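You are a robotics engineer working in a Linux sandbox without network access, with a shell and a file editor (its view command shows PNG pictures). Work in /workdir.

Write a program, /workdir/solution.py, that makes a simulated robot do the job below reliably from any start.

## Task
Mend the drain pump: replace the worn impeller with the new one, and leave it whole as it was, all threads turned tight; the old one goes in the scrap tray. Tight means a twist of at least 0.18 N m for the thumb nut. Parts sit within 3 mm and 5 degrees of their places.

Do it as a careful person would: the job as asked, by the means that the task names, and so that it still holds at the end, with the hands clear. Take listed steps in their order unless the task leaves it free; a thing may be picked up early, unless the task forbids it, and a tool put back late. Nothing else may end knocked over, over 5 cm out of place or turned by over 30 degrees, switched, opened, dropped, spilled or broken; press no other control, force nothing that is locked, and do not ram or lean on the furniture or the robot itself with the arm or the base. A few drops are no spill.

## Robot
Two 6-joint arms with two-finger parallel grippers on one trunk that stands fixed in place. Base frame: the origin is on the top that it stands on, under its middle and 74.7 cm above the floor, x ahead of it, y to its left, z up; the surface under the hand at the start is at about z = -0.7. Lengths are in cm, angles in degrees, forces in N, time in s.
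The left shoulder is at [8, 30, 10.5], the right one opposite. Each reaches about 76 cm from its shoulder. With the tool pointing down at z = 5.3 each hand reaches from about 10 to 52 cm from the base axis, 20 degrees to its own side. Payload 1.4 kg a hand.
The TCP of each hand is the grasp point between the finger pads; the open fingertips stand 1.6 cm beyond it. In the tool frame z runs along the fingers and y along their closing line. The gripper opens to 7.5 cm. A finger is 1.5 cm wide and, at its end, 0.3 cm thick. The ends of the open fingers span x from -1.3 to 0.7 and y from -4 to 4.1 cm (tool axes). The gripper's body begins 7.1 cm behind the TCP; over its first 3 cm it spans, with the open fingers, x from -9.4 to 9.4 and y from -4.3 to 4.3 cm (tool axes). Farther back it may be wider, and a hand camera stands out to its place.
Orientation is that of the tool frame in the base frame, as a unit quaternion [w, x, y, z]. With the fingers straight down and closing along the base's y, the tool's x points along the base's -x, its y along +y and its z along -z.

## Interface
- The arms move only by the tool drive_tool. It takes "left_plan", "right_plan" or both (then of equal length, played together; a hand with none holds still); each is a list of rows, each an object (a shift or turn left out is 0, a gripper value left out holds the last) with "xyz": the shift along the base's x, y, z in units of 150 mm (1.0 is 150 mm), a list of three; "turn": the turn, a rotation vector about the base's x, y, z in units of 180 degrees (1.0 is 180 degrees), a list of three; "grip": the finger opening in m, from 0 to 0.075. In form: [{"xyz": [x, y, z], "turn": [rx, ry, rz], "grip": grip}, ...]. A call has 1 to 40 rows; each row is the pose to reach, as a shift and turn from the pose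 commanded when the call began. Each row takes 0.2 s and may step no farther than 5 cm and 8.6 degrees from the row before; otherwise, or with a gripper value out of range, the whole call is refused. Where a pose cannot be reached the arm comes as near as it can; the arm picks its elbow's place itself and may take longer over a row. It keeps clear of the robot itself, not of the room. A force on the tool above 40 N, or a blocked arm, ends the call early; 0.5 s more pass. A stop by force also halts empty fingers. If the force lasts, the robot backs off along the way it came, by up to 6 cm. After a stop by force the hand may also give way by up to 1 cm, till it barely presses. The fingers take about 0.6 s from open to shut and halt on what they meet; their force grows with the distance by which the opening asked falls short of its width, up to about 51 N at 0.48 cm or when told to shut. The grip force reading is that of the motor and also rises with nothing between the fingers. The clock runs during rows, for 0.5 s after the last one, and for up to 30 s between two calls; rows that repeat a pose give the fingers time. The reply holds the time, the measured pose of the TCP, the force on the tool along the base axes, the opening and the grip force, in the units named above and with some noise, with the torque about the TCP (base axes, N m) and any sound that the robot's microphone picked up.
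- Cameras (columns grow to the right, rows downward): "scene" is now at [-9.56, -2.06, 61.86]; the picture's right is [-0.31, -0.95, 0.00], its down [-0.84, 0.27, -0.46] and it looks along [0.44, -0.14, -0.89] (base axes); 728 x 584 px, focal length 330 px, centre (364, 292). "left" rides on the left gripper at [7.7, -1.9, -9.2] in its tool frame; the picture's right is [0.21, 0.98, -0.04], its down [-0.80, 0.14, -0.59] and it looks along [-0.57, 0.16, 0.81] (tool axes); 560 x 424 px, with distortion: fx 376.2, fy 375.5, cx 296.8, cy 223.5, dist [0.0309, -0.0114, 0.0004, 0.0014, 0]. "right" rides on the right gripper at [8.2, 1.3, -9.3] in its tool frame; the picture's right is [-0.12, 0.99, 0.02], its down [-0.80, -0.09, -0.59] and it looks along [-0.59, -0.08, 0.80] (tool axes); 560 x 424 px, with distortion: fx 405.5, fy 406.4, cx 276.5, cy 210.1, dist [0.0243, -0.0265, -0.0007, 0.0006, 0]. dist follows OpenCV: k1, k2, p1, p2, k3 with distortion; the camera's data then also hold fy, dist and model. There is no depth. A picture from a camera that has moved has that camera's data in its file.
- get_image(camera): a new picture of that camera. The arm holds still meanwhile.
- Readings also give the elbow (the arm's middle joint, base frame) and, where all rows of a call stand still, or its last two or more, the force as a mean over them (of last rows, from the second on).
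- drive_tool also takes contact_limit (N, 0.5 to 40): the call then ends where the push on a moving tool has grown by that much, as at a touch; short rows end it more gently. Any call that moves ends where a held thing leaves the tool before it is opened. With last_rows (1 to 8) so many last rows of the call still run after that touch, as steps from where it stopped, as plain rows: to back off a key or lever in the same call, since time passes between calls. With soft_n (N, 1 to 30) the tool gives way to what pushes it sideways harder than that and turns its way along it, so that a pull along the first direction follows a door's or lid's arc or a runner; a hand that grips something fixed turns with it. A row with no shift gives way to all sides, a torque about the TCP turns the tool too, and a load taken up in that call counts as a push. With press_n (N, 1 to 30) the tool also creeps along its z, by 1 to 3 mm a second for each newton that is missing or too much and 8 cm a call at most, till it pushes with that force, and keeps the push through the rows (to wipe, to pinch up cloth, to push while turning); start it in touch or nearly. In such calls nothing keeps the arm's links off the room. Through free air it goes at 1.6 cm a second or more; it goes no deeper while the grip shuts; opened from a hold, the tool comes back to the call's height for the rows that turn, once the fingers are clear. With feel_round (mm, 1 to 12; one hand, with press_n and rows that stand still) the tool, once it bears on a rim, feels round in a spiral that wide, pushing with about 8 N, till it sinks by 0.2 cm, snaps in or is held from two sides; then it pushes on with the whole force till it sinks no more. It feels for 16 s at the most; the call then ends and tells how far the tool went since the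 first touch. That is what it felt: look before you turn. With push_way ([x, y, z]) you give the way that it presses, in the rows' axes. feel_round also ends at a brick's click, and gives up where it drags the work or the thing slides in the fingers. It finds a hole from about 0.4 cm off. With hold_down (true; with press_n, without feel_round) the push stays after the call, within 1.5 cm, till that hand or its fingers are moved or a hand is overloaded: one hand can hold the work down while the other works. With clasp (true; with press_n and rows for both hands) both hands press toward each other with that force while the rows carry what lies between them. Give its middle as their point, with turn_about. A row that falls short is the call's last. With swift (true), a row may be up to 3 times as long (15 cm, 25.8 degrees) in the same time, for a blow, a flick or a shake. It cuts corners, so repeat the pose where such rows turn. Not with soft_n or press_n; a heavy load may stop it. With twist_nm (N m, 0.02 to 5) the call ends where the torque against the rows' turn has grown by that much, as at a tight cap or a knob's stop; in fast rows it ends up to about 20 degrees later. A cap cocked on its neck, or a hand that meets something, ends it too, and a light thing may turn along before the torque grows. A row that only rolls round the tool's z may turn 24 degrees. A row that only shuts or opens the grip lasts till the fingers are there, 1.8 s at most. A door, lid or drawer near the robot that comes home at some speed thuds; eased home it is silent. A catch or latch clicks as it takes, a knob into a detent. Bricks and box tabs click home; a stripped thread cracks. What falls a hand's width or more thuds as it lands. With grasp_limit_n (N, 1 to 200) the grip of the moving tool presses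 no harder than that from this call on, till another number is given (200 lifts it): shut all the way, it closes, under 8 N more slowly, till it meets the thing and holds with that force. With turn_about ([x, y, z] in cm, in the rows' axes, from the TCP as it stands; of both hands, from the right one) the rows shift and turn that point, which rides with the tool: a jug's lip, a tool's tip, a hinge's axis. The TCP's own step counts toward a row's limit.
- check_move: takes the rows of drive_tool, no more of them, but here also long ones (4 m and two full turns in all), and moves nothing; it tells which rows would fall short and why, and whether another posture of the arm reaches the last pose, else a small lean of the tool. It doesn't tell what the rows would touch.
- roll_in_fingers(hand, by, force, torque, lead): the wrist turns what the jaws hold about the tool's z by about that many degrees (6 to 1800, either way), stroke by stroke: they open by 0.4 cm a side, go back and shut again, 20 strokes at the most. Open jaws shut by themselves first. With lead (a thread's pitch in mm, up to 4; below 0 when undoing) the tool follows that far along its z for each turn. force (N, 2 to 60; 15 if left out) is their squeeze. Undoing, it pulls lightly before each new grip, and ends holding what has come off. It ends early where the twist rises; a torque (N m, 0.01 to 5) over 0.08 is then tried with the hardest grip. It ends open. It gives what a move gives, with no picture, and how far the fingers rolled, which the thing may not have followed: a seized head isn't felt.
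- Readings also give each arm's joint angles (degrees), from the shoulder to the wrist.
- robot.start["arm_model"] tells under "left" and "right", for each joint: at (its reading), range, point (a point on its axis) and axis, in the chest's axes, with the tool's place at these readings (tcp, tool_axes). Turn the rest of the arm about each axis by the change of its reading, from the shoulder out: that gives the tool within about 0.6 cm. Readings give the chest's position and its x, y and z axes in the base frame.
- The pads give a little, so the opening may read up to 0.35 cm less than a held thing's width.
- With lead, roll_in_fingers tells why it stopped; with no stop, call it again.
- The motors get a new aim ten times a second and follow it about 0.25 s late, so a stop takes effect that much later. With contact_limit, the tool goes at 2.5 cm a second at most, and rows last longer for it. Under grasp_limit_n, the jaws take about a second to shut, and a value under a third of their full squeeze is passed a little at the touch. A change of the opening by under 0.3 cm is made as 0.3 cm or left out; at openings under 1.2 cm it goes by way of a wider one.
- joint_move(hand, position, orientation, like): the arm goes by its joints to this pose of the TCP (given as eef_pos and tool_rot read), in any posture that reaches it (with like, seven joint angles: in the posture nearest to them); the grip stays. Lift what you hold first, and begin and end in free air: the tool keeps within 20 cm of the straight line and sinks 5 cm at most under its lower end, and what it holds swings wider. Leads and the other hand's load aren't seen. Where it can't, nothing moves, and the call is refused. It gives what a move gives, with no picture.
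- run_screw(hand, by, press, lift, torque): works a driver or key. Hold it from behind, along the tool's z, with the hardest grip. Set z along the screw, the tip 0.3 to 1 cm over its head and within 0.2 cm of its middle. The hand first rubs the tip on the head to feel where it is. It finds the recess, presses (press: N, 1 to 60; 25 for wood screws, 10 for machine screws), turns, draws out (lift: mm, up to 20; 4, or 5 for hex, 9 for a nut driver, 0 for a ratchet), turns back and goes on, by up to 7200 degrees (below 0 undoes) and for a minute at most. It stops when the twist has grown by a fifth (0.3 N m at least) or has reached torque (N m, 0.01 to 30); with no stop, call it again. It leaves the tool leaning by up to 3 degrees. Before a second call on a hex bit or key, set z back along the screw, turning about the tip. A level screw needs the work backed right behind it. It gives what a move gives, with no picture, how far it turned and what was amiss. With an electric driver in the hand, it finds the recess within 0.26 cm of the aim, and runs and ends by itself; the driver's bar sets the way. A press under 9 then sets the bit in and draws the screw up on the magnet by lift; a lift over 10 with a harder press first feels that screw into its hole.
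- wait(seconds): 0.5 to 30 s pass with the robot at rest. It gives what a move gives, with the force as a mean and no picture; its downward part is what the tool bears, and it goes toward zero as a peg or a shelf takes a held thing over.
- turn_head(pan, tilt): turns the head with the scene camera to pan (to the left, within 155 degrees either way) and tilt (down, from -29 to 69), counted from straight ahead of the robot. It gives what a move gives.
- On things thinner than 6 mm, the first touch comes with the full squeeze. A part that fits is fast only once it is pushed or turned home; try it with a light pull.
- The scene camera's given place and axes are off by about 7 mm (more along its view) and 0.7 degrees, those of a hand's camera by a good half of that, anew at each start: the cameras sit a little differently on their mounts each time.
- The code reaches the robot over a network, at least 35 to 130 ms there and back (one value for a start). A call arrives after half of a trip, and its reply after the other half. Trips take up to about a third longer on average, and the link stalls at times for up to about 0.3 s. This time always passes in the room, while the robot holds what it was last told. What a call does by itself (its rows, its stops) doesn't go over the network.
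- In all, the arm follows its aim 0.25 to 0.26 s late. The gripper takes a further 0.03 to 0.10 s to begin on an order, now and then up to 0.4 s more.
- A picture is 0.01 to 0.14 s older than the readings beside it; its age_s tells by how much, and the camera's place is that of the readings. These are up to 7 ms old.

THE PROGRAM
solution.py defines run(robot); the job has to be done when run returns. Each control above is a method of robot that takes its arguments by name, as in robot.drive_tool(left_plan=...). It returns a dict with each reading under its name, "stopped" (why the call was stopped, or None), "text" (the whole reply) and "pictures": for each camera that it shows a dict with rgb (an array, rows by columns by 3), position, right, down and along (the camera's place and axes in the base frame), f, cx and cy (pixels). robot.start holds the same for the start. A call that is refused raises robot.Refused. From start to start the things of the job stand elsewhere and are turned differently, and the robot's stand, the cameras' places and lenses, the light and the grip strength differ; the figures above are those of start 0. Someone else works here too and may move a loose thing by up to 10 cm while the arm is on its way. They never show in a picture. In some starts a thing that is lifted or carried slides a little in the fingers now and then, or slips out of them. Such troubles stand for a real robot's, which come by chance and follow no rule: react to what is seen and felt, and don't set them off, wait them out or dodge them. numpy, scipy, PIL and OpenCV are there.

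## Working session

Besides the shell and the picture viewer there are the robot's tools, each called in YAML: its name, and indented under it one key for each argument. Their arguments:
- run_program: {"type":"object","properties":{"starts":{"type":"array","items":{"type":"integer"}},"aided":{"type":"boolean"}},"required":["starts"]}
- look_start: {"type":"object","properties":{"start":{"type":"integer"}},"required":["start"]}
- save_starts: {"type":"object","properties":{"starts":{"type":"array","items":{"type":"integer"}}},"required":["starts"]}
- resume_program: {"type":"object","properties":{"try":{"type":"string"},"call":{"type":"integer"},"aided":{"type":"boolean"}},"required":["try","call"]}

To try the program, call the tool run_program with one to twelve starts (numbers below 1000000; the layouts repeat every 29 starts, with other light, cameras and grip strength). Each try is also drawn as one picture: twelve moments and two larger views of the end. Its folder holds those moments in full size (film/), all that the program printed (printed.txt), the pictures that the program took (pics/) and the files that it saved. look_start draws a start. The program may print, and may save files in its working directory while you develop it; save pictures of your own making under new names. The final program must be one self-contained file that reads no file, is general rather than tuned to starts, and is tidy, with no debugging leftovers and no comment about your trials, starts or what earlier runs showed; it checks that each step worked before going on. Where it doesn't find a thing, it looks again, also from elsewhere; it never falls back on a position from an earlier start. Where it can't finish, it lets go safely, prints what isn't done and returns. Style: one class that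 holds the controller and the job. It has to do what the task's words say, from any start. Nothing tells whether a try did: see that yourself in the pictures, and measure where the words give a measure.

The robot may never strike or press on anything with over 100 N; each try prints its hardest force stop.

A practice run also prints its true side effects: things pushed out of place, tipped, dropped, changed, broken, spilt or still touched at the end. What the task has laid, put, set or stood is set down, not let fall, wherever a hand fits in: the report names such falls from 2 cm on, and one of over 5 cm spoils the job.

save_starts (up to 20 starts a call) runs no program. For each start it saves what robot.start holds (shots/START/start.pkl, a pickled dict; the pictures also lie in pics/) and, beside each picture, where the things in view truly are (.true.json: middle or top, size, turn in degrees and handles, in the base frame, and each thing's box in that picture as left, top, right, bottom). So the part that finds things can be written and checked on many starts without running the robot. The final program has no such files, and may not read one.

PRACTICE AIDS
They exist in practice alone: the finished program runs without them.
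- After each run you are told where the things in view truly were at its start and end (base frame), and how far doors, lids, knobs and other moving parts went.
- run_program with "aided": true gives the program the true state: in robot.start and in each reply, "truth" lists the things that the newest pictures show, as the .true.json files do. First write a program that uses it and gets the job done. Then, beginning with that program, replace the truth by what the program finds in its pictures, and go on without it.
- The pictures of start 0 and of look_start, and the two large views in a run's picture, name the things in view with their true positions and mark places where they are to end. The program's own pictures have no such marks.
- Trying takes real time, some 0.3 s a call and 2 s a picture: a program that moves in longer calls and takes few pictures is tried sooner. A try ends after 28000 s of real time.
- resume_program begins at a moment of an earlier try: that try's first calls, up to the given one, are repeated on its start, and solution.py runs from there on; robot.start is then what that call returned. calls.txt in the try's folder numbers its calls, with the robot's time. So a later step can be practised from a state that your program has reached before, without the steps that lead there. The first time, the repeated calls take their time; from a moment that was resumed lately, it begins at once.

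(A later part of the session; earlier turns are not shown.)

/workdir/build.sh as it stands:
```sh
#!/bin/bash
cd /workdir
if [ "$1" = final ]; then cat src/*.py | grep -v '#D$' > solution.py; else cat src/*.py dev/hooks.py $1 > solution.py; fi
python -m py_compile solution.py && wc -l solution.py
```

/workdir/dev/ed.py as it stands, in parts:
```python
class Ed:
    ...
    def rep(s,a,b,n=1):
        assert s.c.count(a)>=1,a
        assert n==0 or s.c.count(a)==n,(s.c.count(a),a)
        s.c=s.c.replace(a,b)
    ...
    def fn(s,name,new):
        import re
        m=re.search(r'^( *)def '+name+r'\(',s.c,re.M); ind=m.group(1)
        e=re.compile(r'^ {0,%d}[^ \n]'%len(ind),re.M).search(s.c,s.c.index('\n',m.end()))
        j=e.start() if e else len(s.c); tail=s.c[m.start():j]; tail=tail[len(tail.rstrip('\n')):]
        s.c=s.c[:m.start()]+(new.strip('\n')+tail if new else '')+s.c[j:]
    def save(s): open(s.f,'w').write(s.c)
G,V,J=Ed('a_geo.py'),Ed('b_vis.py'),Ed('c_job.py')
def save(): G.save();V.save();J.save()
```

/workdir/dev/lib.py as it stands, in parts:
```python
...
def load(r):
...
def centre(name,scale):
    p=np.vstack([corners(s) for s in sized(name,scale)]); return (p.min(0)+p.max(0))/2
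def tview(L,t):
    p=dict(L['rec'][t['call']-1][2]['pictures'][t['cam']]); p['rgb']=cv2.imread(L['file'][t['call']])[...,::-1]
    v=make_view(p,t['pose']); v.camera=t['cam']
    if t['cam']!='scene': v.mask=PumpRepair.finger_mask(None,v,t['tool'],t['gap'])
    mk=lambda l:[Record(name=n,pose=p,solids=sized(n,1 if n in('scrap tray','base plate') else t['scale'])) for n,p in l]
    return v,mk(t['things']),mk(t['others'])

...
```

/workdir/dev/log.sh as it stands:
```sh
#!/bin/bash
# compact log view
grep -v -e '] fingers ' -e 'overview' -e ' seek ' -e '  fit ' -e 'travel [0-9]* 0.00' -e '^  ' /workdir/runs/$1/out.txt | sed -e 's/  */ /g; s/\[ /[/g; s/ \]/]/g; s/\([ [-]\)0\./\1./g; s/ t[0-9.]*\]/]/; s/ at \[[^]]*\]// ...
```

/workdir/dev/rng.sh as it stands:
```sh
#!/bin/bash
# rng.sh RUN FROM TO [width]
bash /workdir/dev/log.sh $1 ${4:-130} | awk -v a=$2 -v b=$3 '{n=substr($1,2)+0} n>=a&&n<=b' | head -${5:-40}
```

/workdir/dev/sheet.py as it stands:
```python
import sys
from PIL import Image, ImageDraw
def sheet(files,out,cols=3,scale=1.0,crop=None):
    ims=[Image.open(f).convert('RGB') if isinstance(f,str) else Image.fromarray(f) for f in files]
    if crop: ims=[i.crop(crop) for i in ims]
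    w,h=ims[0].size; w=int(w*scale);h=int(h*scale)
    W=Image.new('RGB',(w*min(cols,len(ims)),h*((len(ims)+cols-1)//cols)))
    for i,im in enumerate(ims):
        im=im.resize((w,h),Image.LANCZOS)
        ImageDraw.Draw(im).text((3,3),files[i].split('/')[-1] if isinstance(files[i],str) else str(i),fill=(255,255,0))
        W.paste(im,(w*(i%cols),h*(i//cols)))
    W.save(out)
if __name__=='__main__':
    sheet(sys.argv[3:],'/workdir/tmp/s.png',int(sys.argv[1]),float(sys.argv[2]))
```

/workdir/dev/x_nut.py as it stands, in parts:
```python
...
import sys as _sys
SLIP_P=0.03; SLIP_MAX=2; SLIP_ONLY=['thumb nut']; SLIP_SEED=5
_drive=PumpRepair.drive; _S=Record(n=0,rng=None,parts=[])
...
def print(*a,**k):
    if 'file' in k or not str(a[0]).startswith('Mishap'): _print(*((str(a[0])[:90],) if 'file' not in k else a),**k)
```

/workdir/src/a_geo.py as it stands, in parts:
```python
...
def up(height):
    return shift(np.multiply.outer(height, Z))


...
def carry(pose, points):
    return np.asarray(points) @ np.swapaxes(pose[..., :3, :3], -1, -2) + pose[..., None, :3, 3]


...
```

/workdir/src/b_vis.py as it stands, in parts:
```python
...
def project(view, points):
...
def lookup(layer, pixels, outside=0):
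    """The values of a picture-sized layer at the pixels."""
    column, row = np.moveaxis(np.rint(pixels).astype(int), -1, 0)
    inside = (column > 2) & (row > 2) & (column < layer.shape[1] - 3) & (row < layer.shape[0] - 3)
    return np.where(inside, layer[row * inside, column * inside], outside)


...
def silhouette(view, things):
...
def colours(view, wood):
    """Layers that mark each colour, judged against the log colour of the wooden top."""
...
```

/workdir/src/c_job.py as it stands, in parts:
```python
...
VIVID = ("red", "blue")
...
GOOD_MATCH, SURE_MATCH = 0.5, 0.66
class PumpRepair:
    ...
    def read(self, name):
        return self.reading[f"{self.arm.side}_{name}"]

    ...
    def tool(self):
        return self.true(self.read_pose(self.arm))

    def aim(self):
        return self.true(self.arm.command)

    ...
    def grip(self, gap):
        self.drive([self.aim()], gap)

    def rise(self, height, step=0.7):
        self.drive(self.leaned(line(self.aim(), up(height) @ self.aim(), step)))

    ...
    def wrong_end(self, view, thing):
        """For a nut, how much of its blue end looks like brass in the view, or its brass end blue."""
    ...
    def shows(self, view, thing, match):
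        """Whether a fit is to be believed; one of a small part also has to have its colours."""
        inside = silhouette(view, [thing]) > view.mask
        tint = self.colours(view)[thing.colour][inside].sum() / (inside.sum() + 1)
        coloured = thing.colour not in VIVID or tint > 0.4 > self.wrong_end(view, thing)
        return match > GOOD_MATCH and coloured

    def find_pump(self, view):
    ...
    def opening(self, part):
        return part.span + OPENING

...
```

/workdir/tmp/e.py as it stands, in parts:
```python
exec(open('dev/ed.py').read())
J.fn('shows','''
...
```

```bash
cd /workdir && bash dev/rng.sh 036_start249 57 235 170 80; sed -n '/def follow/,/def take(/p' src/c_job.py
```

```text
[57] FORCED thumb nut travel [6.64 4.06 9.33]
[59] MISHAP the thumb nut slipped out of the fingers ['lay_down', 'set_down', 'travel', '_d', 'drive'] [21.29 -24.29 12.66]
[63] inspect thumb nut [34.5 -23. .47] .45 1
[66] seated thumb nut .11 [.04 .04 -.02] [-1.1 .35 .] err [-1.4 -10.77 .33] yaw -98.7/22.0 tilt .0/0
[66] inspect thumb nut [34.5 -23. .47] 1.10 2
[69] inspect thumb nut [34.5 -23. .47] 1.66 3
[72] inspect thumb nut [34.5 -23. .47] 1.66 4
[72] fallen thumb nut 4 132.54 .67 .20 err [.19 -.31 .65] yaw 88.4/-74.0 tilt 175.7/180
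[72] found thumb nut fallen err [.19 -.31 .65] yaw 88.4/-74.0 tilt 175.7/180
[72] odd thumb nut 1.53 [-.61 -.28 -1.03] 151.83 31.79 22
[74] follow thumb nut .72 [.08 .12 -.05] err [.27 -.18 .6] yaw 88.4/-74.0 tilt 175.7/180
[77] follow thumb nut .72 [-.03 .15 .01] err [.22 -.04 .61] yaw 88.4/-74.0 tilt 176.5/180
[78] MISHAP the fingers didn't close on the thumb nut ['take', 'close_on'] [35.08 -23.49 2.96]
[82] inspect thumb nut [34.5 -23.5 .47] .68 1
[85] seated thumb nut .15 [.01 .03 .01] [-.57 -.23 -.] err [-1.4 -10.77 .33] yaw -98.7/22.0 tilt .0/0
[85] inspect thumb nut [34.5 -23.5 .47] 1.16 2
[88] inspect thumb nut [34.5 -23.5 .47] 1.32 3
[91] inspect thumb nut [34.5 -23.5 .47] 1.32 4
[91] fallen thumb nut 4 133.75 .66 .16 err [-.05 -.25 .74] yaw -4.1/-68.0 tilt 176.1/174
[91] found thumb nut fallen err [-.05 -.25 .74] yaw -4.1/-68.0 tilt 176.1/174
[91] odd thumb nut 1.53 [-.05 .43 -1.09] 161.52 22.37 32
[93] follow thumb nut .72 [.1 .02 -.2] err [.05 -.23 .54] yaw -4.1/-68.0 tilt 175.7/174
[96] follow thumb nut .65 [-.08 .16 .03] err [-.04 -.06 .57] yaw -4.0/-68.0 tilt 175.8/174
[99] inspect thumb nut [35. -23.5 .47] .52 1
[101] inspect thumb nut [35. -23.5 .47] 1.03 2
[104] inspect thumb nut [35. -23.5 .47] 1.12 3
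[107] inspect thumb nut [35. -23.5 .47] 1.36 4
[107] fallen thumb nut 4 135.88 .65 .15 err [.08 -.17 .52] yaw -7.2/-68.0 tilt 175.6/174
[107] found thumb nut fallen err [.08 -.17 .52] yaw -7.2/-68.0 tilt 175.6/174
[107] odd thumb nut 1.53 [-.23 -.18 -1.14] 168.67 10.39 21
[109] follow thumb nut .67 [-.05 -.06 .05] err [.02 -.24 .57] yaw -7.2/-68.0 tilt 176.0/174
[111] inspect thumb nut [35.5 -23. .47] .00 1
[113] inspect thumb nut [35.5 -29. .47] .00 0
[116] inspect thumb nut [38. -55.5 .47] .59 0
[119] inspect thumb nut [37.5 -56.5 .47] 1.67 1
[122] inspect thumb nut [38. -55.5 .47] 2.19 2
[125] inspect thumb nut [38. -55.5 .47] 3.06 3
[128] inspect thumb nut [34.5 -23.5 .47] .31 2
[131] seated thumb nut .08 [. -.03 -.03] [. .09 .] err [-1.4 -10.77 .33] yaw -98.7/22.0 tilt .0/0
[131] inspect thumb nut [34.5 -23. .47] .58 3
[134] inspect thumb nut [34.5 -23. .47] 1.26 4
[134] fallen thumb nut 4 111.93 .64 .11 err [16.63 -12.14 -9.32] yaw 144.7/22.0 tilt 178.1/0
[134] found thumb nut fallen err [16.63 -12.14 -9.32] yaw 144.7/22.0 tilt 178.1/0
[134] odd thumb nut 2.54 [.46 -.65 .08] 142.57 38.49 17
[136] follow thumb nut .77 [.16 -.01 .03] err [16.79 -12.16 -9.29] yaw 144.7/22.0 tilt 178.5/0
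[139] follow thumb nut .68 [-.11 .09 .02] err [16.68 -12.07 -9.27] yaw 144.7/22.0 tilt 178.6/0
[142] hold thumb nut .54 .58 [-.74 .06 .38] [34.66 -2.2] err [.27 -.28 .77] yaw 144.9/-69.0 tilt 178.9/179
[144] spot thumb nut 1500 [13.5 -59.5] 5.91 30.47 102.44 40.25
[146] hold thumb nut .59 .61 [-.75 .01 .38] [34.25 -.71] err [-.23 -.29 .83] yaw -59.9/111.0 tilt 103.4/103
[148] down thumb nut [13.46 -59.36 1.74] -.33
[150] MISHAP the thumb nut doesn't lie as it was set down ['back_off', 'lay_down', 'set_down'] [13.9 -59.07 4.63]
[154] inspect thumb nut [14.5 -59. .47] .65 1
[156] inspect thumb nut [14.5 -59. .47] 1.30 2
[159] inspect thumb nut [14.5 -59. .47] 1.70 3
[162] inspect thumb nut [38. -55.5 .47] 2.32 0
[165] inspect thumb nut [14.5 -59. .47] 1.83 4
[165] fallen thumb nut 4 217.19 .66 .62 err [-.19 -.55 .74] yaw 109.9/111.0 tilt 89.7/90
[165] found thumb nut fallen err [-.19 -.55 .74] yaw 109.9/111.0 tilt 89.7/90
[165] odd thumb nut 2.54 [-.16 .36 1.57] 45.09 46.47 242
[167] follow thumb nut .70 [-.16 .24 .2] err [-.35 -.31 .95] yaw 109.6/111.0 tilt 89.7/90
[169] inspect thumb nut [15. -59.5 .47] .32 1
[171] inspect thumb nut [38. -55.5 .47] 1.19 0
[174] inspect thumb nut [15. -59.5 .47] .95 2
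[177] inspect thumb nut [38. -56. .47] 2.30 1
[180] inspect thumb nut [15. -59.5 .47] 1.27 3
[183] inspect thumb nut [15. -59. .47] 1.48 4
[183] fallen thumb nut 4 86.95 .62 .11 err [-.23 -.27 .97] yaw -71.2/111.0 tilt 89.8/90
[183] found thumb nut fallen err [-.23 -.27 .97] yaw -71.2/111.0 tilt 89.8/90
[183] odd thumb nut 2.54 [. -.39 1.48] 48.78 41.34 270
[185] follow thumb nut .71 [-.04 -.08 -.11] err [-.26 -.35 .85] yaw -71.3/111.0 tilt 89.7/90
[187] inspect thumb nut [15. -59.5 .47] .32 1
[189] inspect thumb nut [15. -59.5 .47] .63 2
[192] inspect thumb nut [14.5 -60.5 .47] .70 3
[195] inspect thumb nut [14.5 -60.5 .47] .70 4
[195] fallen thumb nut 4 119.28 .61 .31 err [-.23 -.35 .87] yaw -53.7/111.0 tilt 88.9/90
[195] found thumb nut fallen err [-.23 -.35 .87] yaw -53.7/111.0 tilt 88.9/90
[195] odd thumb nut 2.54 [-.68 -.04 1.98] 47.13 41.75 243
[197] follow thumb nut .70 [-.04 .04 .02] err [-.27 -.31 .89] yaw -51.6/111.0 tilt 88.7/90
[199] inspect thumb nut [15. -59.5 .47] .32 1
[201] inspect thumb nut [15. -59.5 .47] .64 2
    def follow(self, thing):
        """Look at a loose thing from the hand; tells how far it is from where it was thought."""
        view, before, fits = self.look(), thing.pose, []
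        if thing.where == "fallen":
            motion, match = self.fit([view], [thing], before, leeway(0.2, 0.5), 6)
            fits.append((motion @ before, match + 0.1))
        else:
            yaws = np.arange(0, 90, 15) * DEG if thing.fold == 4 else [0]
            for yaw, slide in product(yaws, np.linspace(-2, 2, 9) if thing is self.bar else [0]):
                thing.pose = before @ spin(Z, yaw) @ shift(slide * X)
                fits.append(self.fit_lying(view, thing))
        thing.last_seen = before
        thing.pose, match = max(fits, key=lambda fit: fit[1])
        self.note("follow", thing.name, match, place(thing.pose) - place(before), _cmp(thing.name, thing.pose, thing.solids))  #D
        if not self.shows(view, thing, match):
            thing.pose = None
            if thing.where == "fallen" or not self.seek(view, thing):
                return np.inf
        if thing is self.housing:
            self.face_outlet(view)
        change = inv(before) @ thing.pose
        return norm(place(change)) + 2 * abs(heading(change)) * (thing.fold == 1)

    def close_on(self, part):
        self.grip(0)
        if abs(self.read("finger_gap") - part.span) > 0.25 + 0.12 * part.span:
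            raise RuntimeError(f"the fingers didn't close on the {part.name}")

    def take(self, part):
```

```bash
cd /workdir && bash dev/rng.sh 036_start244 140 235 170 50; sed -n '/def finger_mask/,/def check_hold/p' src/c_job.py
```

```text
[142] hold thumb nut .76 .78 [-.09 -.02 2.07] [-1.86 .13] err [-.36 .39 .02] yaw 176.7/178.0 tilt 1.6/1
[143] spot thumb nut 1500 [19.5 2.] 2.84 34.73 .00 1.86
[144] FORCED thumb nut travel [-5.41 1.04 10.61]
[145] !! drive_tool ['heard: thud']
[146] MISHAP the thumb nut slipped out of the fingers ['lay_down', 'set_down', 'travel', '_d', 'drive'] [21.09 -6.13 13.92]
[150] seated thumb nut .12 [.07 .04 -.04] [-.22 .56 -.] err [6.31 -9.27 8.97] yaw -75.2/54.0 tilt .0/0
[150] inspect thumb nut [21.5 23.5 .47] .61 0
[153] seated thumb nut .11 [.04 -.05 -.02] [.25 .27 .] err [6.31 -9.27 8.97] yaw -75.2/54.0 tilt .0/0
[153] inspect thumb nut [21.5 23.5 .47] 1.22 0
[156] inspect thumb nut [21.5 24. .47] 1.43 1
[159] inspect thumb nut [21.5 24. .47] 2.03 2
[162] inspect thumb nut [21.13 -6.83 5.47] -.00 2
[166] seated thumb nut .27 [.1 .02 .16] [-.08 .9 -.] err [6.31 -9.27 8.97] yaw -75.2/54.0 tilt .0/0
[166] inspect thumb nut [19.68 -7.21 11.47] -.00 3
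[169] seated thumb nut .18 [-.12 .01 .1] [.12 -.33 -.] err [6.31 -9.27 8.97] yaw -75.2/54.0 tilt .0/0
[169] inspect thumb nut [21.5 23.5 .47] 3.03 4
[169] fallen thumb nut 4 77.54 .74 .16 err [-.37 .41 .28] yaw -101.3/77.0 tilt 90.6/90
[169] found thumb nut fallen err [-.37 .41 .28] yaw -101.3/77.0 tilt 90.6/90
[169] odd thumb nut 2.24 [-.54 1.22 1.32] 84.99 37.12 7
[171] follow thumb nut .94 [-.03 -.01 .09] err [-.4 .41 .36] yaw -101.0/77.0 tilt 90.8/90
[176] follow thumb nut .95 [.15 .01 -.13] err [-.24 .42 .23] yaw -101.5/77.0 tilt 90.6/90
[177] MISHAP the fingers didn't close on the thumb nut ['take', 'close_on'] [20.08 23.76 2.41]
[181] inspect thumb nut [25. 37.5 .47] 1.16 1
[184] seated thumb nut .09 [-.02 .06 .05] [-.28 -.25 -.] err [6.31 -9.27 8.97] yaw -75.2/54.0 tilt .0/0
[184] inspect thumb nut [25. 37.5 .47] 1.61 1
[186] seated thumb nut .11 [.01 .07 .06] [-.17 -.09 .] err [6.31 -9.27 8.97] yaw -75.2/54.0 tilt .0/0
[186] inspect thumb nut [25. 37. .47] 2.16 1
[188] seated thumb nut .14 [.09 .13 .12] [-.5 .42 -.] err [6.31 -9.27 8.97] yaw -75.2/54.0 tilt .0/0
[188] inspect thumb nut [25. 37. .47] 2.79 1
[190] seated thumb nut .12 [.07 .13 .12] [-.44 .26 -.] err [6.31 -9.27 8.97] yaw -75.2/54.0 tilt .0/0
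[190] inspect thumb nut [25. 37. .47] 3.42 1
[192] seated thumb nut .13 [.07 .11 .11] [-.45 .26 .] err [6.31 -9.27 8.97] yaw -75.2/54.0 tilt .0/0
[192] inspect thumb nut [25. 36.5 .47] 3.14 1
[194] seated thumb nut .13 [.06 .14 .12] [-.56 .28 -.] err [6.31 -9.27 8.97] yaw -75.2/54.0 tilt .0/0
[194] inspect thumb nut [24.5 36.5 .47] 3.38 1
[197] seated thumb nut .15 [. .01 .01] [.06 .01 .] err [6.31 -9.27 8.97] yaw -75.2/54.0 tilt .0/0
[197] inspect thumb nut [30.5 17.5 .47] -.01 1
[200] inspect thumb nut [10. 23.5 .47] -.00 1
[203] inspect thumb nut [10.5 29.5 .47] -.00 2
[206] inspect thumb nut [26.5 13. .47] -.05 4
[206] fallen thumb nut 4 8.58 .67 -.14 err [16.63 -23.89 .49] yaw 39.4/-104.0 tilt 81.2/90
[209] inspect thumb nut [36.5 20. .47] -.00 4
[209] fallen thumb nut 4 -8.63 .14 -.48 err [7.38 -9.81 1.96] yaw -120.8/-104.0 tilt 120.7/90
[212] inspect thumb nut [6.5 18.5 .47] -.00 2
[215] seated thumb nut .08 [.1 .01 .04] [-.08 .81 -.] err [6.31 -9.27 8.97] yaw -75.2/54.0 tilt .0/0
[215] inspect thumb nut [10.5 35.5 .47] -.00 3
[218] inspect thumb nut [24.5 36. .47] 3.06 5
[218] fallen thumb nut 5 23.21 .48 .36 err [-.32 .9 .37] yaw -107.5/-104.0 tilt 106.4/90
[220] inspect thumb nut [5. 27. .47] -.00 1
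[223] inspect thumb nut [5. 33. .47] -.00 3
    def finger_mask(self, view, tool, gap):
        layer = np.zeros_like(view.mask)
        for sign, (low, high) in product(SIGNS, ((-1.3, 2), (-5, -0.4))):
            outer = FINGER[(FINGER[:, 2] > low) & (FINGER[:, 2] < high)]
            if high < 0:
                outer = np.vstack([outer, (0.6, 2.6, -7), (-9, 2.6, -6)])
            points = (np.vstack([outer, outer * (1, 0, 1)]) + gap / 2 * Y) * (1, sign, 1)
            fill_hull(layer, project(view, carry(tool, points)))
        return grown(layer, 3)

    def look(self):
        """A picture from the working hand."""
        picture = self.call("get_image", camera=self.arm.side)["pictures"][self.arm.side]
        view = make_view(picture, self.tool() @ self.arm.mount)
        view.camera, view.mask = self.arm.side, self.finger_mask(view, self.tool(), self.read("finger_gap"))
        if self.held:
            self.held.pose = self.tool() @ self.held.hold
        return view

    def overview(self):
        """A picture from the head."""
        picture = self.call("get_image", camera="scene")["pictures"]["scene"]
        view = make_view(picture, camera_pose(picture))
        view.camera, view.mask = "scene", silhouette(view, [self.trunk])
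        for *centre, radius in np.vstack([self.body(arm) for arm in self.arms]):
            cv2.circle(view.mask, project(view, [centre])[0].astype(int).tolist(),
                       int((radius + 1) * pixels_per_cm(view, centre)), 1, -1)
        edges = carry_edges(inv(view.pose), visible_edges(view, [self.feet]))
        motion, match = align([(view, edges)], view.pose, [0.5, 0.5, 1] + [0.5 * DEG] * 3, 10,
                              dark_inside=True)
        if match > GOOD_MATCH:
            view.pose = inv(motion) @ view.pose
        self.note("overview", match, len(edges))  #D
        return view

    def fit_fingers(self, view):
        """Correct the camera's place on the hand by the outline of the fingers."""
        arm, edges = self.arm, finger_edges(self.read("finger_gap"))
        arm.view = Record(**{**vars(view), "pose": SAME})
        edges = carry_edges(inv(arm.stated_mount), edges)
        for reach in (25, 12):
            motion, match = align([(arm.view, edges)], SAME, leeway(0.35, 0.3), reach, dark_inside=True)
            if match > arm.match:
                arm.match, arm.mount = match, arm.stated_mount @ inv(motion)
            self.note("fingers", arm.side, match, place(arm.stated_mount @ inv(motion)), rotation(motion) / DEG)  #D

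    def fit(self, views, things, frame, spread, tries=1):
        """The motion that takes the things to where the views show them, and its match."""
        others = [thing for thing in (*self.things(self.leaflet), self.held)
                  if thing and all(thing is not own for own in things)]

        def sights(motion):
            moved = [Record(solids=thing.solids, pose=motion @ thing.pose) for thing in things]
            return [(view, carry_edges(inv(motion @ frame), visible_edges(view, moved, others)))
                    for view in views]

        reach = np.clip(max(spread[:3]) * pixels_per_cm(views[0], place(frame)), 2, 10)
        first, best = sights(SAME), (SAME, -1)
        for attempt in range(tries):
            guess = self.random.normal(size=6) * spread * (attempt > 1)
            found = align(first, frame, spread, min(reach, 3) if attempt == 1 else reach, guess)
            best = max(best, found, key=lambda fit: fit[1])
            if best[1] > SURE_MATCH and attempt:
                break
        motion, match = align(sights(best[0]), best[0] @ frame, spread, 2)
        self.trace(views[0], things, motion @ best[0], others, match, len(first[0][1]))  #D
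        return motion @ best[0], match

    def fit_pump(self, view, spread, tries):
        frame = self.pump.pose @ up(6)
        return self.fit([view], self.assembly(), frame, leeway(spread, 2.5 * spread), tries)

    def take_bearings(self, view):
        """Tie the arm's place to the pump as the view shows it."""
        motion, match = self.fit_pump(view, 0.15, 4)
        if match < SURE_MATCH:
            motion, match = max((motion, match), self.fit_pump(view, 0.35, 20), key=lambda fit: fit[1])
        if match > GOOD_MATCH:
            self.arm.anchor = inv(motion) @ self.arm.anchor
            view.pose = inv(motion) @ view.pose
        return match > GOOD_MATCH

    def check_hold(self, view):
```

```bash
cd /workdir && cat tmp/v4.py; OMP_NUM_THREADS=1 python tmp/v4.py 036_start249:74,96,109,167,185,197 && grep -n "NUT_ENDS" -A1 src/a_geo.py; grep -n '"thumb nut"' -A2 src/a_geo.py; sed -n '/^def colours/,/^def /p' src/b_vis.py
```

```text
exec(open('dev/lib.py').read())
ims=[]
for a in sys.argv[1:]:
    r,cs=a.split(':'); L=load(r)
    for c in map(int,cs.split(',')):
        c=min(L['file'],key=lambda n:abs(n-c)); ts=[t for t in L['tr'] if t['call']==c]
        if ts:
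            t=max(ts,key=lambda t:t['match']+(t['things'][0][0]!='pump')); v,th,ot=tview(L,t); im=overlay(v,th,ot,k=2)
        else: im=cv2.resize(cv2.imread(L['file'][c])[...,::-1],None,fx=2,fy=2)
        cv2.putText(im,f'{r[9:]}:{c}',(10,40),0,1.3,(255,0,255),3); ims.append(im)
tile(ims,3 if len(ims)>4 else 2,520 if len(ims)>4 else 620)
230:NUT_ENDS = drum(0.52, (0, 1.86))
231-TABLE = box((-200, 200), (-200, 200), (-50, 0), "")
212:    "thumb nut": [drum(1.195, (0.56, 1.86)), drum(0.72, (0, 0.56)), circle(0.32, 1.86), circle(0.32, 0)],
213-    "clamp bar": [box((-6.49, 6.49), (-2.04, 2.04), (0, 0.49)), circle(1.56, 0.49),
214-                  *(circle(0.36, 0.49, a * STUD) for a in SIGNS),
def colours(view, wood):
    """Layers that mark each colour, judged against the log colour of the wooden top."""
    red, green, blue = np.moveaxis(np.log(view.image + 8) - wood, -1, 0)
    cool, light, sallow = blue - red, (red + green) / 2, blue - green < -0.45
    halfway = max(0.11, 0.45 * (wood[0] - wood[2]))
    grey = (cool > halfway) & (view.image[..., 2] < 1.5 * view.image[..., 0])
    return {"blue": (cool > 0.8) & (view.image[..., 2] > 1.5 * view.image[..., 0] + 12),
            "red": green - red < -0.6,
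            "yellow": sallow & (light > -0.9),
            "white": grey & (blue > -0.35),
            "grey": grey & (light > -1.5),
            "brown": (light < -0.45) & (abs(green - red + 0.34) < 0.26) & (cool < 0.05) & ~sallow,
            "wood": (abs(cool) < halfway) & (abs(green - red) < 0.1) & (abs(light) < 0.5)}


def patches(layer):
```

View /workdir/tmp/s.png

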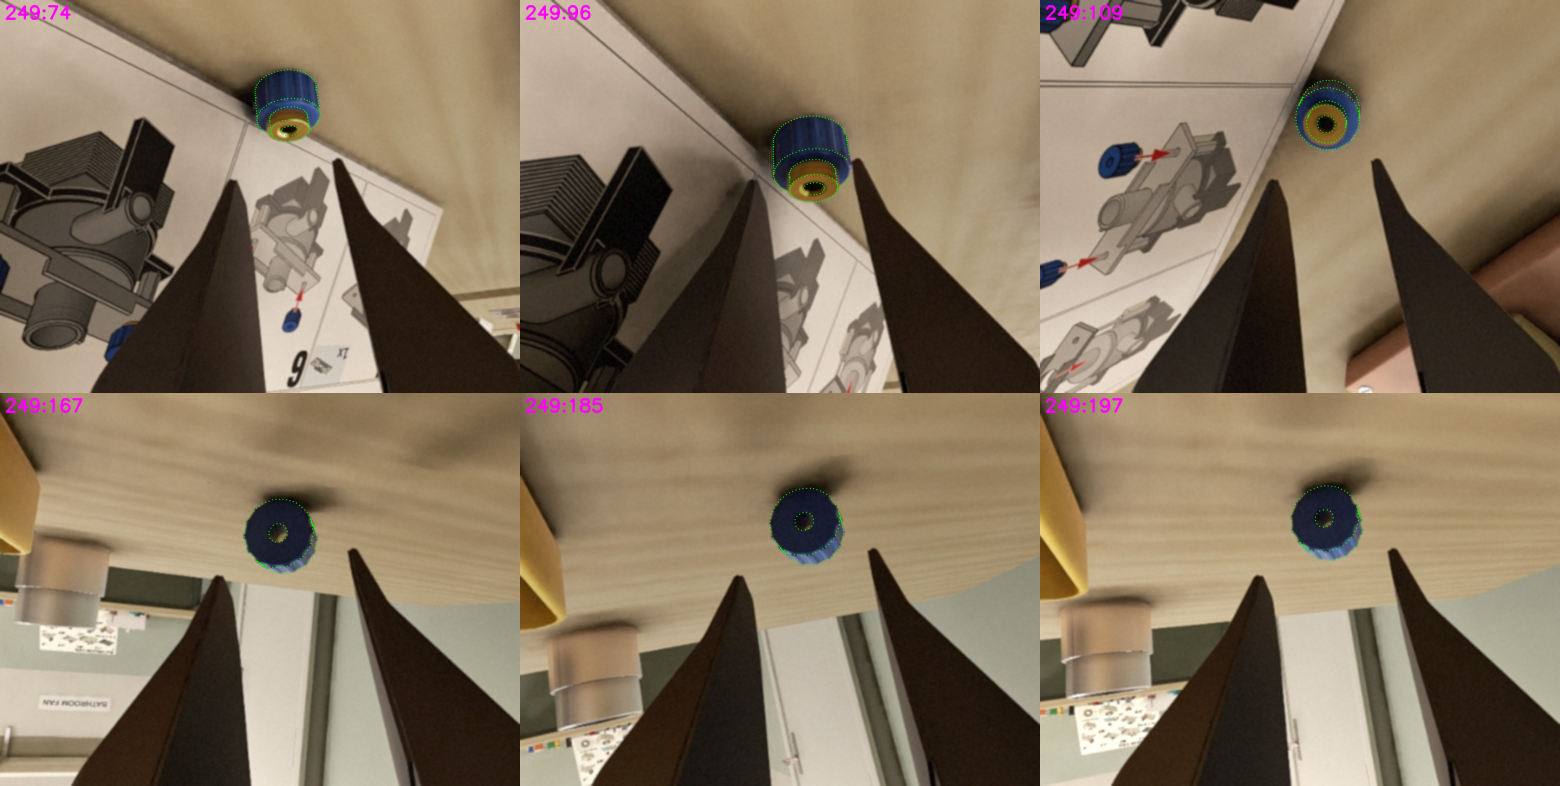

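```bash
cd /workdir && cat > tmp/n1.py <<'E'
exec(open('dev/lib.py').read())
L=load('036_start249')
for c in (74,96,109,167,185,197):
    t=max([t for t in L['tr'] if t['call']==c],key=lambda t:t['match']); v,th,ot=tview(L,t)
    ins=silhouette(v,th)>v.mask; px=v.image[ins]
    wood=np.log(np.median(v.image[5:30,420:520].reshape(-1,3),0)+8)
    print(c,'wood',np.exp(wood)-8,'med',np.median(px,0),'tint',colours(v,wood)['blue'][ins].mean(), 'b>1.5r+12',(px[:,2]>1.5*px[:,0]+12).mean(),'b>1.3r+4',(px[:,2]>1.3*px[:,0]+4).mean(), 'cool',np.median(np.log((px[:,2]+8)/(px[:,0]+8)))+wood[0]-wood[2])
E
OMP_NUM_THREADS=1 python tmp/n1.py; ls runs | tr '\n' ' ' | cut -c1-100; ls -t tmp/*.py | head -8
```

```text
74 wood [158.71 133.05  94.75] med [30.49 39.85 49.71] tint 0.5086246028143441 b>1.5r+12 0.5086246028143441 b>1.3r+4 0.6116659101225601 cool 1.0969429
96 wood [155.25 130.56  94.13] med [21.96 26.83 29.11] tint 0.3404727907345708 b>1.5r+12 0.3404727907345708 b>1.3r+4 0.5662382992225924 cool 0.9048095
109 wood [142.26 117.08  80.4 ] med [37.39 44.91 33.48] tint 0.337397362527992 b>1.5r+12 0.337397362527992 b>1.3r+4 0.3998507091316248 cool 0.48483133
167 wood [124.22  99.53  66.36] med [16.19 17.21 28.89] tint 0.03031570144260924 b>1.5r+12 0.03031570144260924 b>1.3r+4 0.748693288730922 cool 0.99110174
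185 wood [137.1  110.64  74.66] med [13.96 16.9  30.55] tint 0.24354612767660597 b>1.5r+12 0.24354612767660597 b>1.3r+4 0.8381028617170302 cool 1.119412
197 wood [158.36 129.32  88.48] med [17.31 20.41 35.01] tint 0.19875509766044216 b>1.5r+12 0.19875509766044216 b>1.3r+4 0.8355870358446018 cool 1.0617013
003_start0 004_start0 005_start0 006_start0 007_start0 007_start29 007_start58 008_start0 008_start2
tmp/n1.py
tmp/we.py
tmp/e.py
tmp/iy.py
tmp/sv.py
tmp/sl.py
tmp/pv.py
tmp/final_032.py
```

```bash
cd /workdir && cat tmp/we.py; cat dev/hooks.py | head -60; du -sh runs; df -h . | tail -1
```

```text
exec(open('/workdir/dev/lib.py').read())
import os
j=PumpRepair.__new__(PumpRepair); n=0
for d in sorted(glob.glob('runs/03[15]_*')+glob.glob('runs/02[78]_*')):
    L=load(os.path.basename(d)); best={}; out=[]
    for t in L['tr']:
        if t['things'][0][0]=='thumb nut' and t['match']>best.get(t['call'],{'match':.55})['match']: best[t['call']]=t
    for c,t in best.items():
        v,th,ot=tview(L,t); j.things=lambda:ot; j.scale=t['scale']; w=j.wrong_end(v,th[0]); n+=1
        if w>.2: out.append(f'{c}:{w:.1f}')
    if out: print(d[5:],*out[:14])
print(n)


# ---- dev hooks
import pickle as _pk, time as _time, os as _os, traceback as _tb
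np.set_printoptions(precision=2,suppress=True,linewidth=250)
_LOG=open('out.txt','w',buffering=1); _N=[0]; _REC=[]; _TR=[]; _TRUTH=[[]]
def _f(a): return f'{a:.2f}' if isinstance(a,(float,np.floating)) else str(a)
def _note(self,*a): print(f"[{_N[0]} t{self.reading['time_s']}]",*map(_f,a),file=_LOG)
def _cmp(name,pose,solids):
    pts=np.vstack([corners(s) for s in solids]); c=carry(pose,[(pts.min(0)+pts.max(0))/2])[0]
    T=[t for t in _TRUTH[0] if name in t['name'] and 'centre' in t]
    if not T: return f'at {c}'
    t=min(T,key=lambda t:norm(c-t['centre']))
    return f"at {c} err {c-t['centre']} yaw {np.arctan2(pose[1,0],pose[0,0])/DEG:.1f}/{t['yaw']} tilt {tilt(pose)/DEG:.1f}/{t['tilt']}"
def _trace(self,view,things,motion,others,match,n):
    t=things[0]; p=motion@t.pose
    _TR.append(dict(call=view.call,cam=view.camera,pose=view.pose,match=match,scale=self.scale,things=[(x.name,motion@x.pose) for x in things],others=[(x.name,x.pose) for x in others],tool=self.tool(),gap=self.read('finger_gap')))
    if t.name=='pump': _note(self,'   fit pump',view.camera,match,n,'d',carry(p,[6*Z])[0]-carry(t.pose,[6*Z])[0],rotation(motion)/DEG)
    else: _note(self,'   fit',t.name,view.camera,match,n,'d',place(p)-place(t.pose),rotation(motion)/DEG,_cmp(t.name,p,t.solids))
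_call=PumpRepair.call
def _c(self,control,**k):
    _N[0]+=1; r=_call(self,control,**k)
    if r.get('truth'): _TRUTH[0]=r['truth']
    _REC.append((control,k,{a:({c:{x:y for x,y in p.items() if x!='rgb'} for c,p in b.items()} if a=='pictures' else b) for a,b in r.items()}))
    ex=[l for l in r['text'].split('\n') if not l.startswith(('left_','right_','chest','head ','time_s','right joints','left joints','stops so far'))] if control!='get_image' else []
    if ex: _note(self,'  !!',control,ex)
    return r
_mv=make_view
def make_view(p,pose): v=_mv(p,pose); v.call=_N[0]; return v
PumpRepair.note=_note; PumpRepair.trace=_trace; PumpRepair.call=_c
def run(robot):
    _TRUTH[0]=robot.start.get('truth',[]); job=PumpRepair(robot)
    try: job.run()
    except Exception: _tb.print_exc(file=_LOG); print('CRASH',_tb.format_exc()[-120:])
    finally:
        for t in (job.bar,job.tray,job.new,job.leaflet): _note(job,'end',t.name,None if t.pose is None else _cmp(t.name,t.pose,t.solids))
        _note(job,'cpu',_time.process_time())
        for a in job.arms: a.view=None
        _pk.dump(dict(rec=_REC,tr=_TR,arms=job.arms,pump=job.pump.pose,scale=job.scale,bare=job.bare,truth=robot.start.get('truth'),start=dict(robot.start)),open('log.pkl','wb'))
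6.9G	runs
/dev/vda        252G  8.6G   73G  11% /
```

```bash
cd /workdir && cat > tmp/n2.py <<'E'
exec(open('/workdir/dev/lib.py').read())
import os
R=[]
for d in sorted(glob.glob('runs/03[156]_*')+glob.glob('runs/029_*')):
    L=load(os.path.basename(d)); best={}; wood=None
    for t in L['tr']:
        if t['things'][0][0]=='thumb nut' and t['cam']!='scene' and t['match']>best.get(t['call'],{'match':.4})['match']: best[t['call']]=t
    for c,t in best.items():
        v,th,ot=tview(L,t)
        g=np.mgrid[0:45:1.,-45:45:1.].reshape(2,-1).T; px=project(v,np.c_[g,0*g[:,0]]); px=px[lookup(v.mask|silhouette(v,[o for o in ot]),px,1)==0].astype(int)
        if len(px)>40 or wood is None: wood=np.log(np.median(v.image[px[:,1],px[:,0]],0)+8)
        ins=silhouette(v,th)>v.mask; r,_,b=(np.log(v.image[ins]+8)-wood).T
        cen=carry(th[0].pose,[centre('thumb nut',t['scale'])])[0]
        e=min([norm(cen-x['centre']) for x in L['tru'][c] if 'nut' in x['name']],default=99)
        R.append((d[5:],c,t['match'],e,colours(v,wood)['blue'][ins].sum()/(ins.sum()+1),(b-r>.8).sum()/(ins.sum()+1)))
pickle.dump(R,open('tmp/n2.pkl','wb'))
A=np.array([r[2:] for r in R]); ok=A[:,1]<1.5
print(len(A),ok.sum())
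for k,nm in((2,'old'),(3,'new')): print(nm,'true',np.percentile(A[ok,k],[0,1,2,5,10,50]),'false',np.percentile(A[~ok,k],[50,75,90,95,100]))
for r in R:
    if (r[3]>1.5 and r[5]>.3 and r[4]<.4) or (r[3]<1.5 and r[5]<.4): print(r[0],r[1],np.round(r[2:],2))
E
OMP_NUM_THREADS=1 python tmp/n2.py 2>&1 | tail -40
```

```text
035_start254 632 [0.7  0.43 0.32 0.32]
035_start254 634 [0.69 0.42 0.32 0.33]
035_start254 655 [0.49 0.46 0.37 0.37]
035_start254 657 [0.48 0.46 0.37 0.37]
036_start244 308 [0.94 0.47 0.13 0.34]
036_start244 310 [0.94 0.49 0.11 0.31]
036_start244 316 [0.78 0.8  0.   0.03]
036_start244 408 [0.93 2.39 0.36 0.53]
036_start244 410 [0.91 2.4  0.36 0.56]
036_start244 412 [0.91 2.4  0.37 0.55]
036_start244 414 [0.92 2.4  0.36 0.55]
036_start244 416 [0.92 2.4  0.36 0.55]
036_start244 431 [0.71 0.59 0.   0.  ]
036_start244 437 [0.72 0.88 0.   0.07]
036_start244 466 [0.9  1.55 0.39 0.62]
036_start244 468 [0.89 1.9  0.38 0.58]
036_start244 470 [0.9  1.9  0.38 0.58]
036_start244 472 [0.9  1.9  0.38 0.58]
036_start244 487 [0.83 0.47 0.   0.  ]
036_start244 530 [0.78 1.11 0.   0.  ]
036_start244 589 [0.82 1.04 0.07 0.25]
036_start244 622 [0.84 1.75 0.31 0.48]
036_start245 127 [0.87 0.46 0.   0.  ]
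036_start249 72 [0.64 0.36 0.35 0.39]
036_start249 109 [0.57 0.62 0.34 0.37]
036_start249 111 [0.65 0.24 0.   0.  ]
036_start249 113 [0.65 0.26 0.   0.  ]
036_start249 348 [0.73 1.01 0.   0.  ]
036_start249 339 [0.59 1.01 0.09 0.34]
036_start249 356 [0.62 0.96 0.17 0.37]
036_start249 364 [0.64 0.88 0.   0.  ]
036_start249 463 [0.6  0.95 0.   0.  ]
036_start249 529 [0.72 1.07 0.   0.  ]
036_start249 526 [0.66 1.05 0.33 0.4 ]
036_start249 557 [0.64 1.15 0.   0.  ]
036_start249 576 [0.65 1.08 0.   0.  ]
036_start249 623 [0.6  1.15 0.   0.  ]
036_start249 718 [0.7  1.01 0.   0.  ]
036_start249 798 [0.61 0.88 0.   0.  ]
036_start249 854 [0.71 1.03 0.   0.  ]
```

```bash
cd /workdir && cat > tmp/n3.py <<'E'
import pickle,numpy as np
np.set_printoptions(precision=2,suppress=True)
R=pickle.load(open('tmp/n2.pkl','rb'))
A=np.array([r[2:] for r in R]); ok=A[:,1]<1.5; bad=A[:,1]>3
print(len(A),ok.sum(),bad.sum())
for k,nm in((2,'old'),(3,'new')): print(nm,'true',np.percentile(A[ok,k],[1,2,5,10,50]),'false',np.percentile(A[bad,k],[50,75,90,95,100]))
print('true pass old',(A[ok,2]>.4).mean(),'new',(A[ok,3]>.3).mean())
print([(r[0][:3]+'/'+r[0][9:],r[1],*np.round(r[2:],1).tolist()) for r in R if r[3]>3 and r[5]>.3 and r[4]<.4 and r[2]>.5])
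E
python tmp/n3.py
```

```text
1635 1473 130
old true [0.   0.   0.12 0.22 0.85] false [0.   0.   0.7  0.9  0.99]
new true [0.   0.   0.37 0.56 0.91] false [0.   0.   0.77 0.95 0.99]
true pass old 0.8553971486761711 new 0.9599456890699253
[('029/142', 464, 0.8, 4.5, 0.1, 0.9)]
```

```bash
cd /workdir && cat dev/ed.py | head -20 && python - <<'E'
exec(open('dev/ed.py').read())
V.rep('''view.image[..., 0] + 12),
''','''view.image[..., 0] + 12),
            "bluish": cool > 0.8,
''')
J.rep('''        tint = self.colours(view)[thing.colour][inside].sum() / (inside.sum() + 1)
        coloured = thing.colour not in VIVID or tint > 0.4 > self.wrong_end(view, thing)
        return match > GOOD_MATCH and coloured
''','''        layer = self.colours(view)["bluish" if thing.colour == "blue" else thing.colour]
        coloured = layer[inside].sum() > inside.sum() / 3 and self.wrong_end(view, thing) < 0.4
        return match > GOOD_MATCH and (coloured or thing.colour not in VIVID)
''')
save()
E
sed -i 's/SLIP_SEED=5/SLIP_SEED=6/' dev/x_nut.py; bash build.sh dev/x_nut.py; bash dev/rng.sh 036_start246 278 296 170 30
```

```text
class Ed:
    def __init__(s,f): s.f='/workdir/src/'+f; s.c=open(s.f).read()
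    def rep(s,a,b,n=1):
        assert s.c.count(a)>=1,a
        assert n==0 or s.c.count(a)==n,(s.c.count(a),a)
        s.c=s.c.replace(a,b)
    def cut(s,a,b,new):
        i=s.c.index(a); j=s.c.index(b,i+1) if b else len(s.c); s.c=s.c[:i]+new+s.c[j:]
    def fn(s,name,new):
        import re
        m=re.search(r'^( *)def '+name+r'\(',s.c,re.M); ind=m.group(1)
        e=re.compile(r'^ {0,%d}[^ \n]'%len(ind),re.M).search(s.c,s.c.index('\n',m.end()))
        j=e.start() if e else len(s.c); tail=s.c[m.start():j]; tail=tail[len(tail.rstrip('\n')):]
        s.c=s.c[:m.start()]+(new.strip('\n')+tail if new else '')+s.c[j:]
    def save(s): open(s.f,'w').write(s.c)
G,V,J=Ed('a_geo.py'),Ed('b_vis.py'),Ed('c_job.py')
def save(): G.save();V.save();J.save()
1855 solution.py
[278] hold clamp bar .79 .80 [-.21 . 1.77] [.02 .06] err [.26 -.05 .21] yaw -93.3/-93.0 tilt .7/1
[281] hold clamp bar .81 .81 [-.19 -. 1.75] [-.03 .08] err [.38 -.05 .33] yaw -93.6/-94.0 tilt .7/0
[281] line up clamp bar [.05 -.02 -.05] [-.46 .73 -.05]
[282] ease clamp bar 2.45 .12 [. -.07 2.37] [1.0, -1.2, .6]
[283] ease clamp bar 1.65 .12 [-.08 -.08 1.56] [.3, -1.2, -.8]
[284] ease clamp bar .85 .12 [-.05 -.05 .78] [.5, -.8, -.3]
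[285] ease clamp bar .05 .12 [. -.04 .18] [.9, -1.4, 1.4]
[286] ease clamp bar -.50 .12 [-.04 -. .16] [-.4, -2.4, 6.4]
[287] !! drive_tool ['stopped in row 1 (left hand): the force on the tool passed its limit at 40 N (the readings are from after the stop); the commanded pose is now the m
[287] MISHAP stopped in row 1 (left hand): the force on the tool passed its limit at 40 N (the readings are from after the stop); the commanded pose is now the measured o
[291] seated clamp bar .86 [-.06 . .02] [-.26 .07 .15] err [.35 -.1 .17] yaw -93.4/-93.0 tilt .0/0
```

```bash
cd /workdir && cat > tmp/n4.py <<'E'
exec(open('dev/lib.py').read())
L=load('036_start246')
for n in (285,286,287,288,289):
    c,k,r=L['rec'][n-1]
    print(n,c,[ (np.round(np.array(x['xyz'])*15,2).tolist(),x.get('grip')) for x in k.get('left_plan',[])][-2:], {a[5:]:r[a] for a in r if a.startswith('left') and a[5:] in('eef_pos','ft_force','wrist_torque','finger_gap','finger_force')}, r.get('time_s'))
print(L['rec'][286][2]['text'][:420]); print(L['scale'])
E
OMP_NUM_THREADS=1 python tmp/n4.py; grep -n "OPENING" src/a_geo.py; grep -n '"housing":' -A4 src/a_geo.py;  grep -n '"clamp bar":' -A4 src/a_geo.py; OMP_NUM_THREADS=1 python tmp/v4.py 036_start246:281,291
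```

```text
285 drive_tool [([0.03, -0.06, -0.73], None), ([-0.01, -0.01, -0.8], None)] {'eef_pos': [19.54, 17.62, 10.63], 'ft_force': [0.9, -1.4, 1.4], 'wrist_torque': [0.14, 0.06, 0.02], 'finger_gap': 4.34, 'finger_force': 52.3} 447.1
286 drive_tool [([0.03, -0.06, -0.5], None), ([-0.0, -0.01, -0.55], None)] {'eef_pos': [19.57, 17.66, 10.61], 'ft_force': [-0.4, -2.4, 6.4], 'wrist_torque': [0.29, 0.01, 0.09], 'finger_gap': 4.34, 'finger_force': 51.5} 449.2
287 drive_tool [([0.0, 0.0, -0.0], np.float64(0.058926842492112386))] {'eef_pos': [19.56, 17.71, 10.37], 'ft_force': [0.6, -0.3, -0.4], 'wrist_torque': [0.02, 0.05, 0.02], 'finger_gap': 5.86, 'finger_force': 0.1} 450.1
288 drive_tool [([-0.0, 0.0, 0.0], np.float64(0.058926842492112386))] {'eef_pos': [19.56, 17.7, 10.37], 'ft_force': [0.0, 0.4, 0.2], 'wrist_torque': [-0.01, 0.03, -0.01], 'finger_gap': 5.86, 'finger_force': 0.0} 450.8
289 drive_tool [([0.03, 0.07, 4.29], None), ([0.04, 0.08, 4.91], None)] {'eef_pos': [19.57, 17.87, 15.2], 'ft_force': [-1.2, 0.6, -0.5], 'wrist_torque': [-0.05, -0.05, -0.02], 'finger_gap': 5.86, 'finger_force': 0.0} 453.0
time_s: 450.1
left_eef_pos: [19.56, 17.71, 10.37]
left_tool_rot: [-0.007, 0.733, 0.681, -0.004]
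left_ft_force: [0.6, -0.3, -0.4]
left_mean force: [0.65, -2.95, 7.74]
left_wrist_torque: [0.02, 0.05, 0.02]
left_finger_gap: 5.86
left_finger_force: 0.1
left_joint angles: [51.1, -12.1, 0.0, 120.2, 72.7, 89.5, -43.0]
left_elbow: [3.8, 32.79, 36.29]
right_eef_pos: [23.16, -39.66, 18.9]
right_tool_rot: [0.08, 0.255, 0.963, -
1.061034842804647
94:OPENING = 1.5
360:    balls = carry_balls(poses @ grasp, hand_balls(span + OPENING))
216:    "housing": [drum(3.41, (0, 3.03)), drum(1.49, (3, 6.05), edges="top side"), circle(1.07, 6.05),
217-                drum(1, (1, 6.5), 1.78, 1.47, "top side", spin(X, 90 * DEG))],
218-    "shaft clip": [drum(0.74, (0, 1.24)), circle(0.63, 1.38), circle(0.32, 0)],
219-    "worn impeller": IMPELLER,
220-    "new impeller": IMPELLER,
213:    "clamp bar": [box((-6.49, 6.49), (-2.04, 2.04), (0, 0.49)), circle(1.56, 0.49),
214-                  *(circle(0.36, 0.49, a * STUD) for a in SIGNS),
215-                  *(box((-3.15, 3.15), (a * 1.82, a * 2.03), (0.4, 1.3), "top") for a in SIGNS)],
216-    "housing": [drum(3.41, (0, 3.03)), drum(1.49, (3, 6.05), edges="top side"), circle(1.07, 6.05),
217-                drum(1, (1, 6.5), 1.78, 1.47, "top side", spin(X, 90 * DEG))],
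```

View /workdir/tmp/s.png

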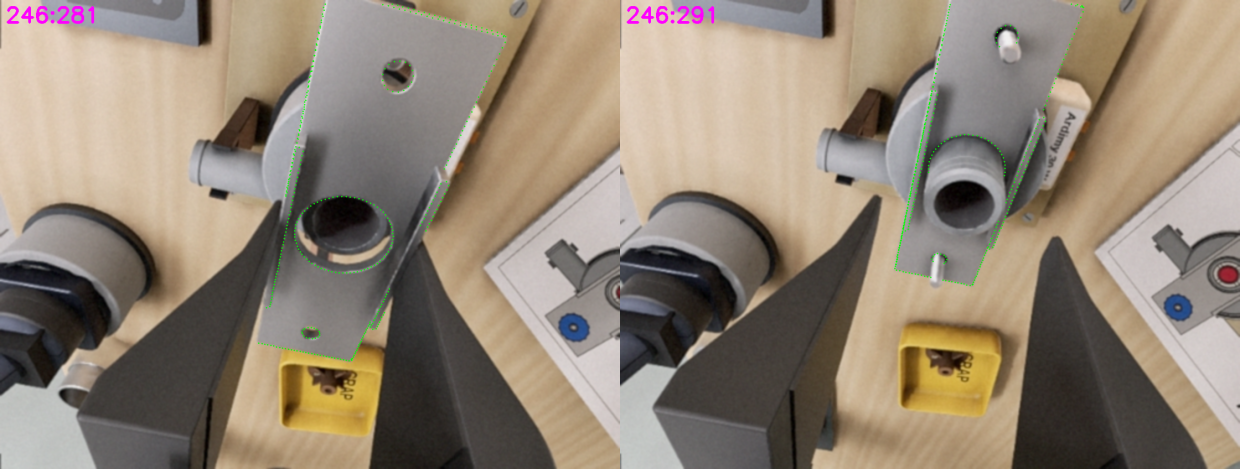

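```bash
cd /workdir && python - <<'E'
exec(open('dev/ed.py').read())
J.fn('let_go','''
    def let_go(self, part, where):
        """Take the push off a part that rests, open the fingers and draw them up."""
        self.held, part.where = None, where
        self.rise(max(self.tool()[2, 3] - self.aim()[2, 3], 0))
        self.grip(self.opening(part))
        self.rise(part.free)
''')
save()
E
sed -n '/^def line/,/^def /p' src/a_geo.py; bash build.sh dev/x_nut.py
```

```text
def line(start, end, step):
    """Poses from start (left out) to end, at most step apart."""
    way, twist = place(end) - place(start), rotation(end @ inv(start))
    count = int(max(norm(way) / step, norm(twist) / (6 * DEG))) + 1
    share = np.arange(1, count + 1)[:, None] / count
    return shift(share * way) @ turn(share * twist, place(start)) @ start


# ---------------------------------------------------------------- the robot's build

BASES = {"left": (6, 30, 0), "right": (6, -30, 0)}
JOINT_AXES = (Z, Y, Y, Y, X, Z)
LINKS = np.array([(2, 0, 10.5), (0, 0, 26.4), (24.5, 0, 6), (0, 0, -7.4), (0, 0, 0),
                  (-4.4, 0, -16.63)])
JOINT_RANGES = np.array([(-145, -88, -66, -178, -88, -118), (145, 118, 85, -2, 88, 118)]) * DEG
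# What the readings miss, as (usual value, spread): joint angles, shift and turn of the arm's base.
ARM_ERRORS = np.array([(0, 0.5), (1.1, 0.5), (0.4, 0.5), (0, 1.8), (0, 1.8), (0, 2), (0, 0.7), (0, 0.2),
                       (0, 0.15), (0, 0.2), (-1.3, 0.4)]).T * np.repeat((DEG, 1, DEG), (6, 3, 2))
FINGERTIP = 1.5
OPENING = 1.5
# The outline of a finger as its camera sees it: tool frame, y counted from the pad.
FINGER = np.array([(0.51, 2.34, -4.95), (0.52, 0.77, -1.21), (0.51, 0.29, 1.5), (0.51, 0.01, 1.5),
                   (-0.65, 0.01, 1.5), (-2.4, 0.04, -0.5), (-3.98, 0.16, -2.2), (-5.61, 0.27, -4)])


def link_poses(side, joints):
1857 solution.py
```

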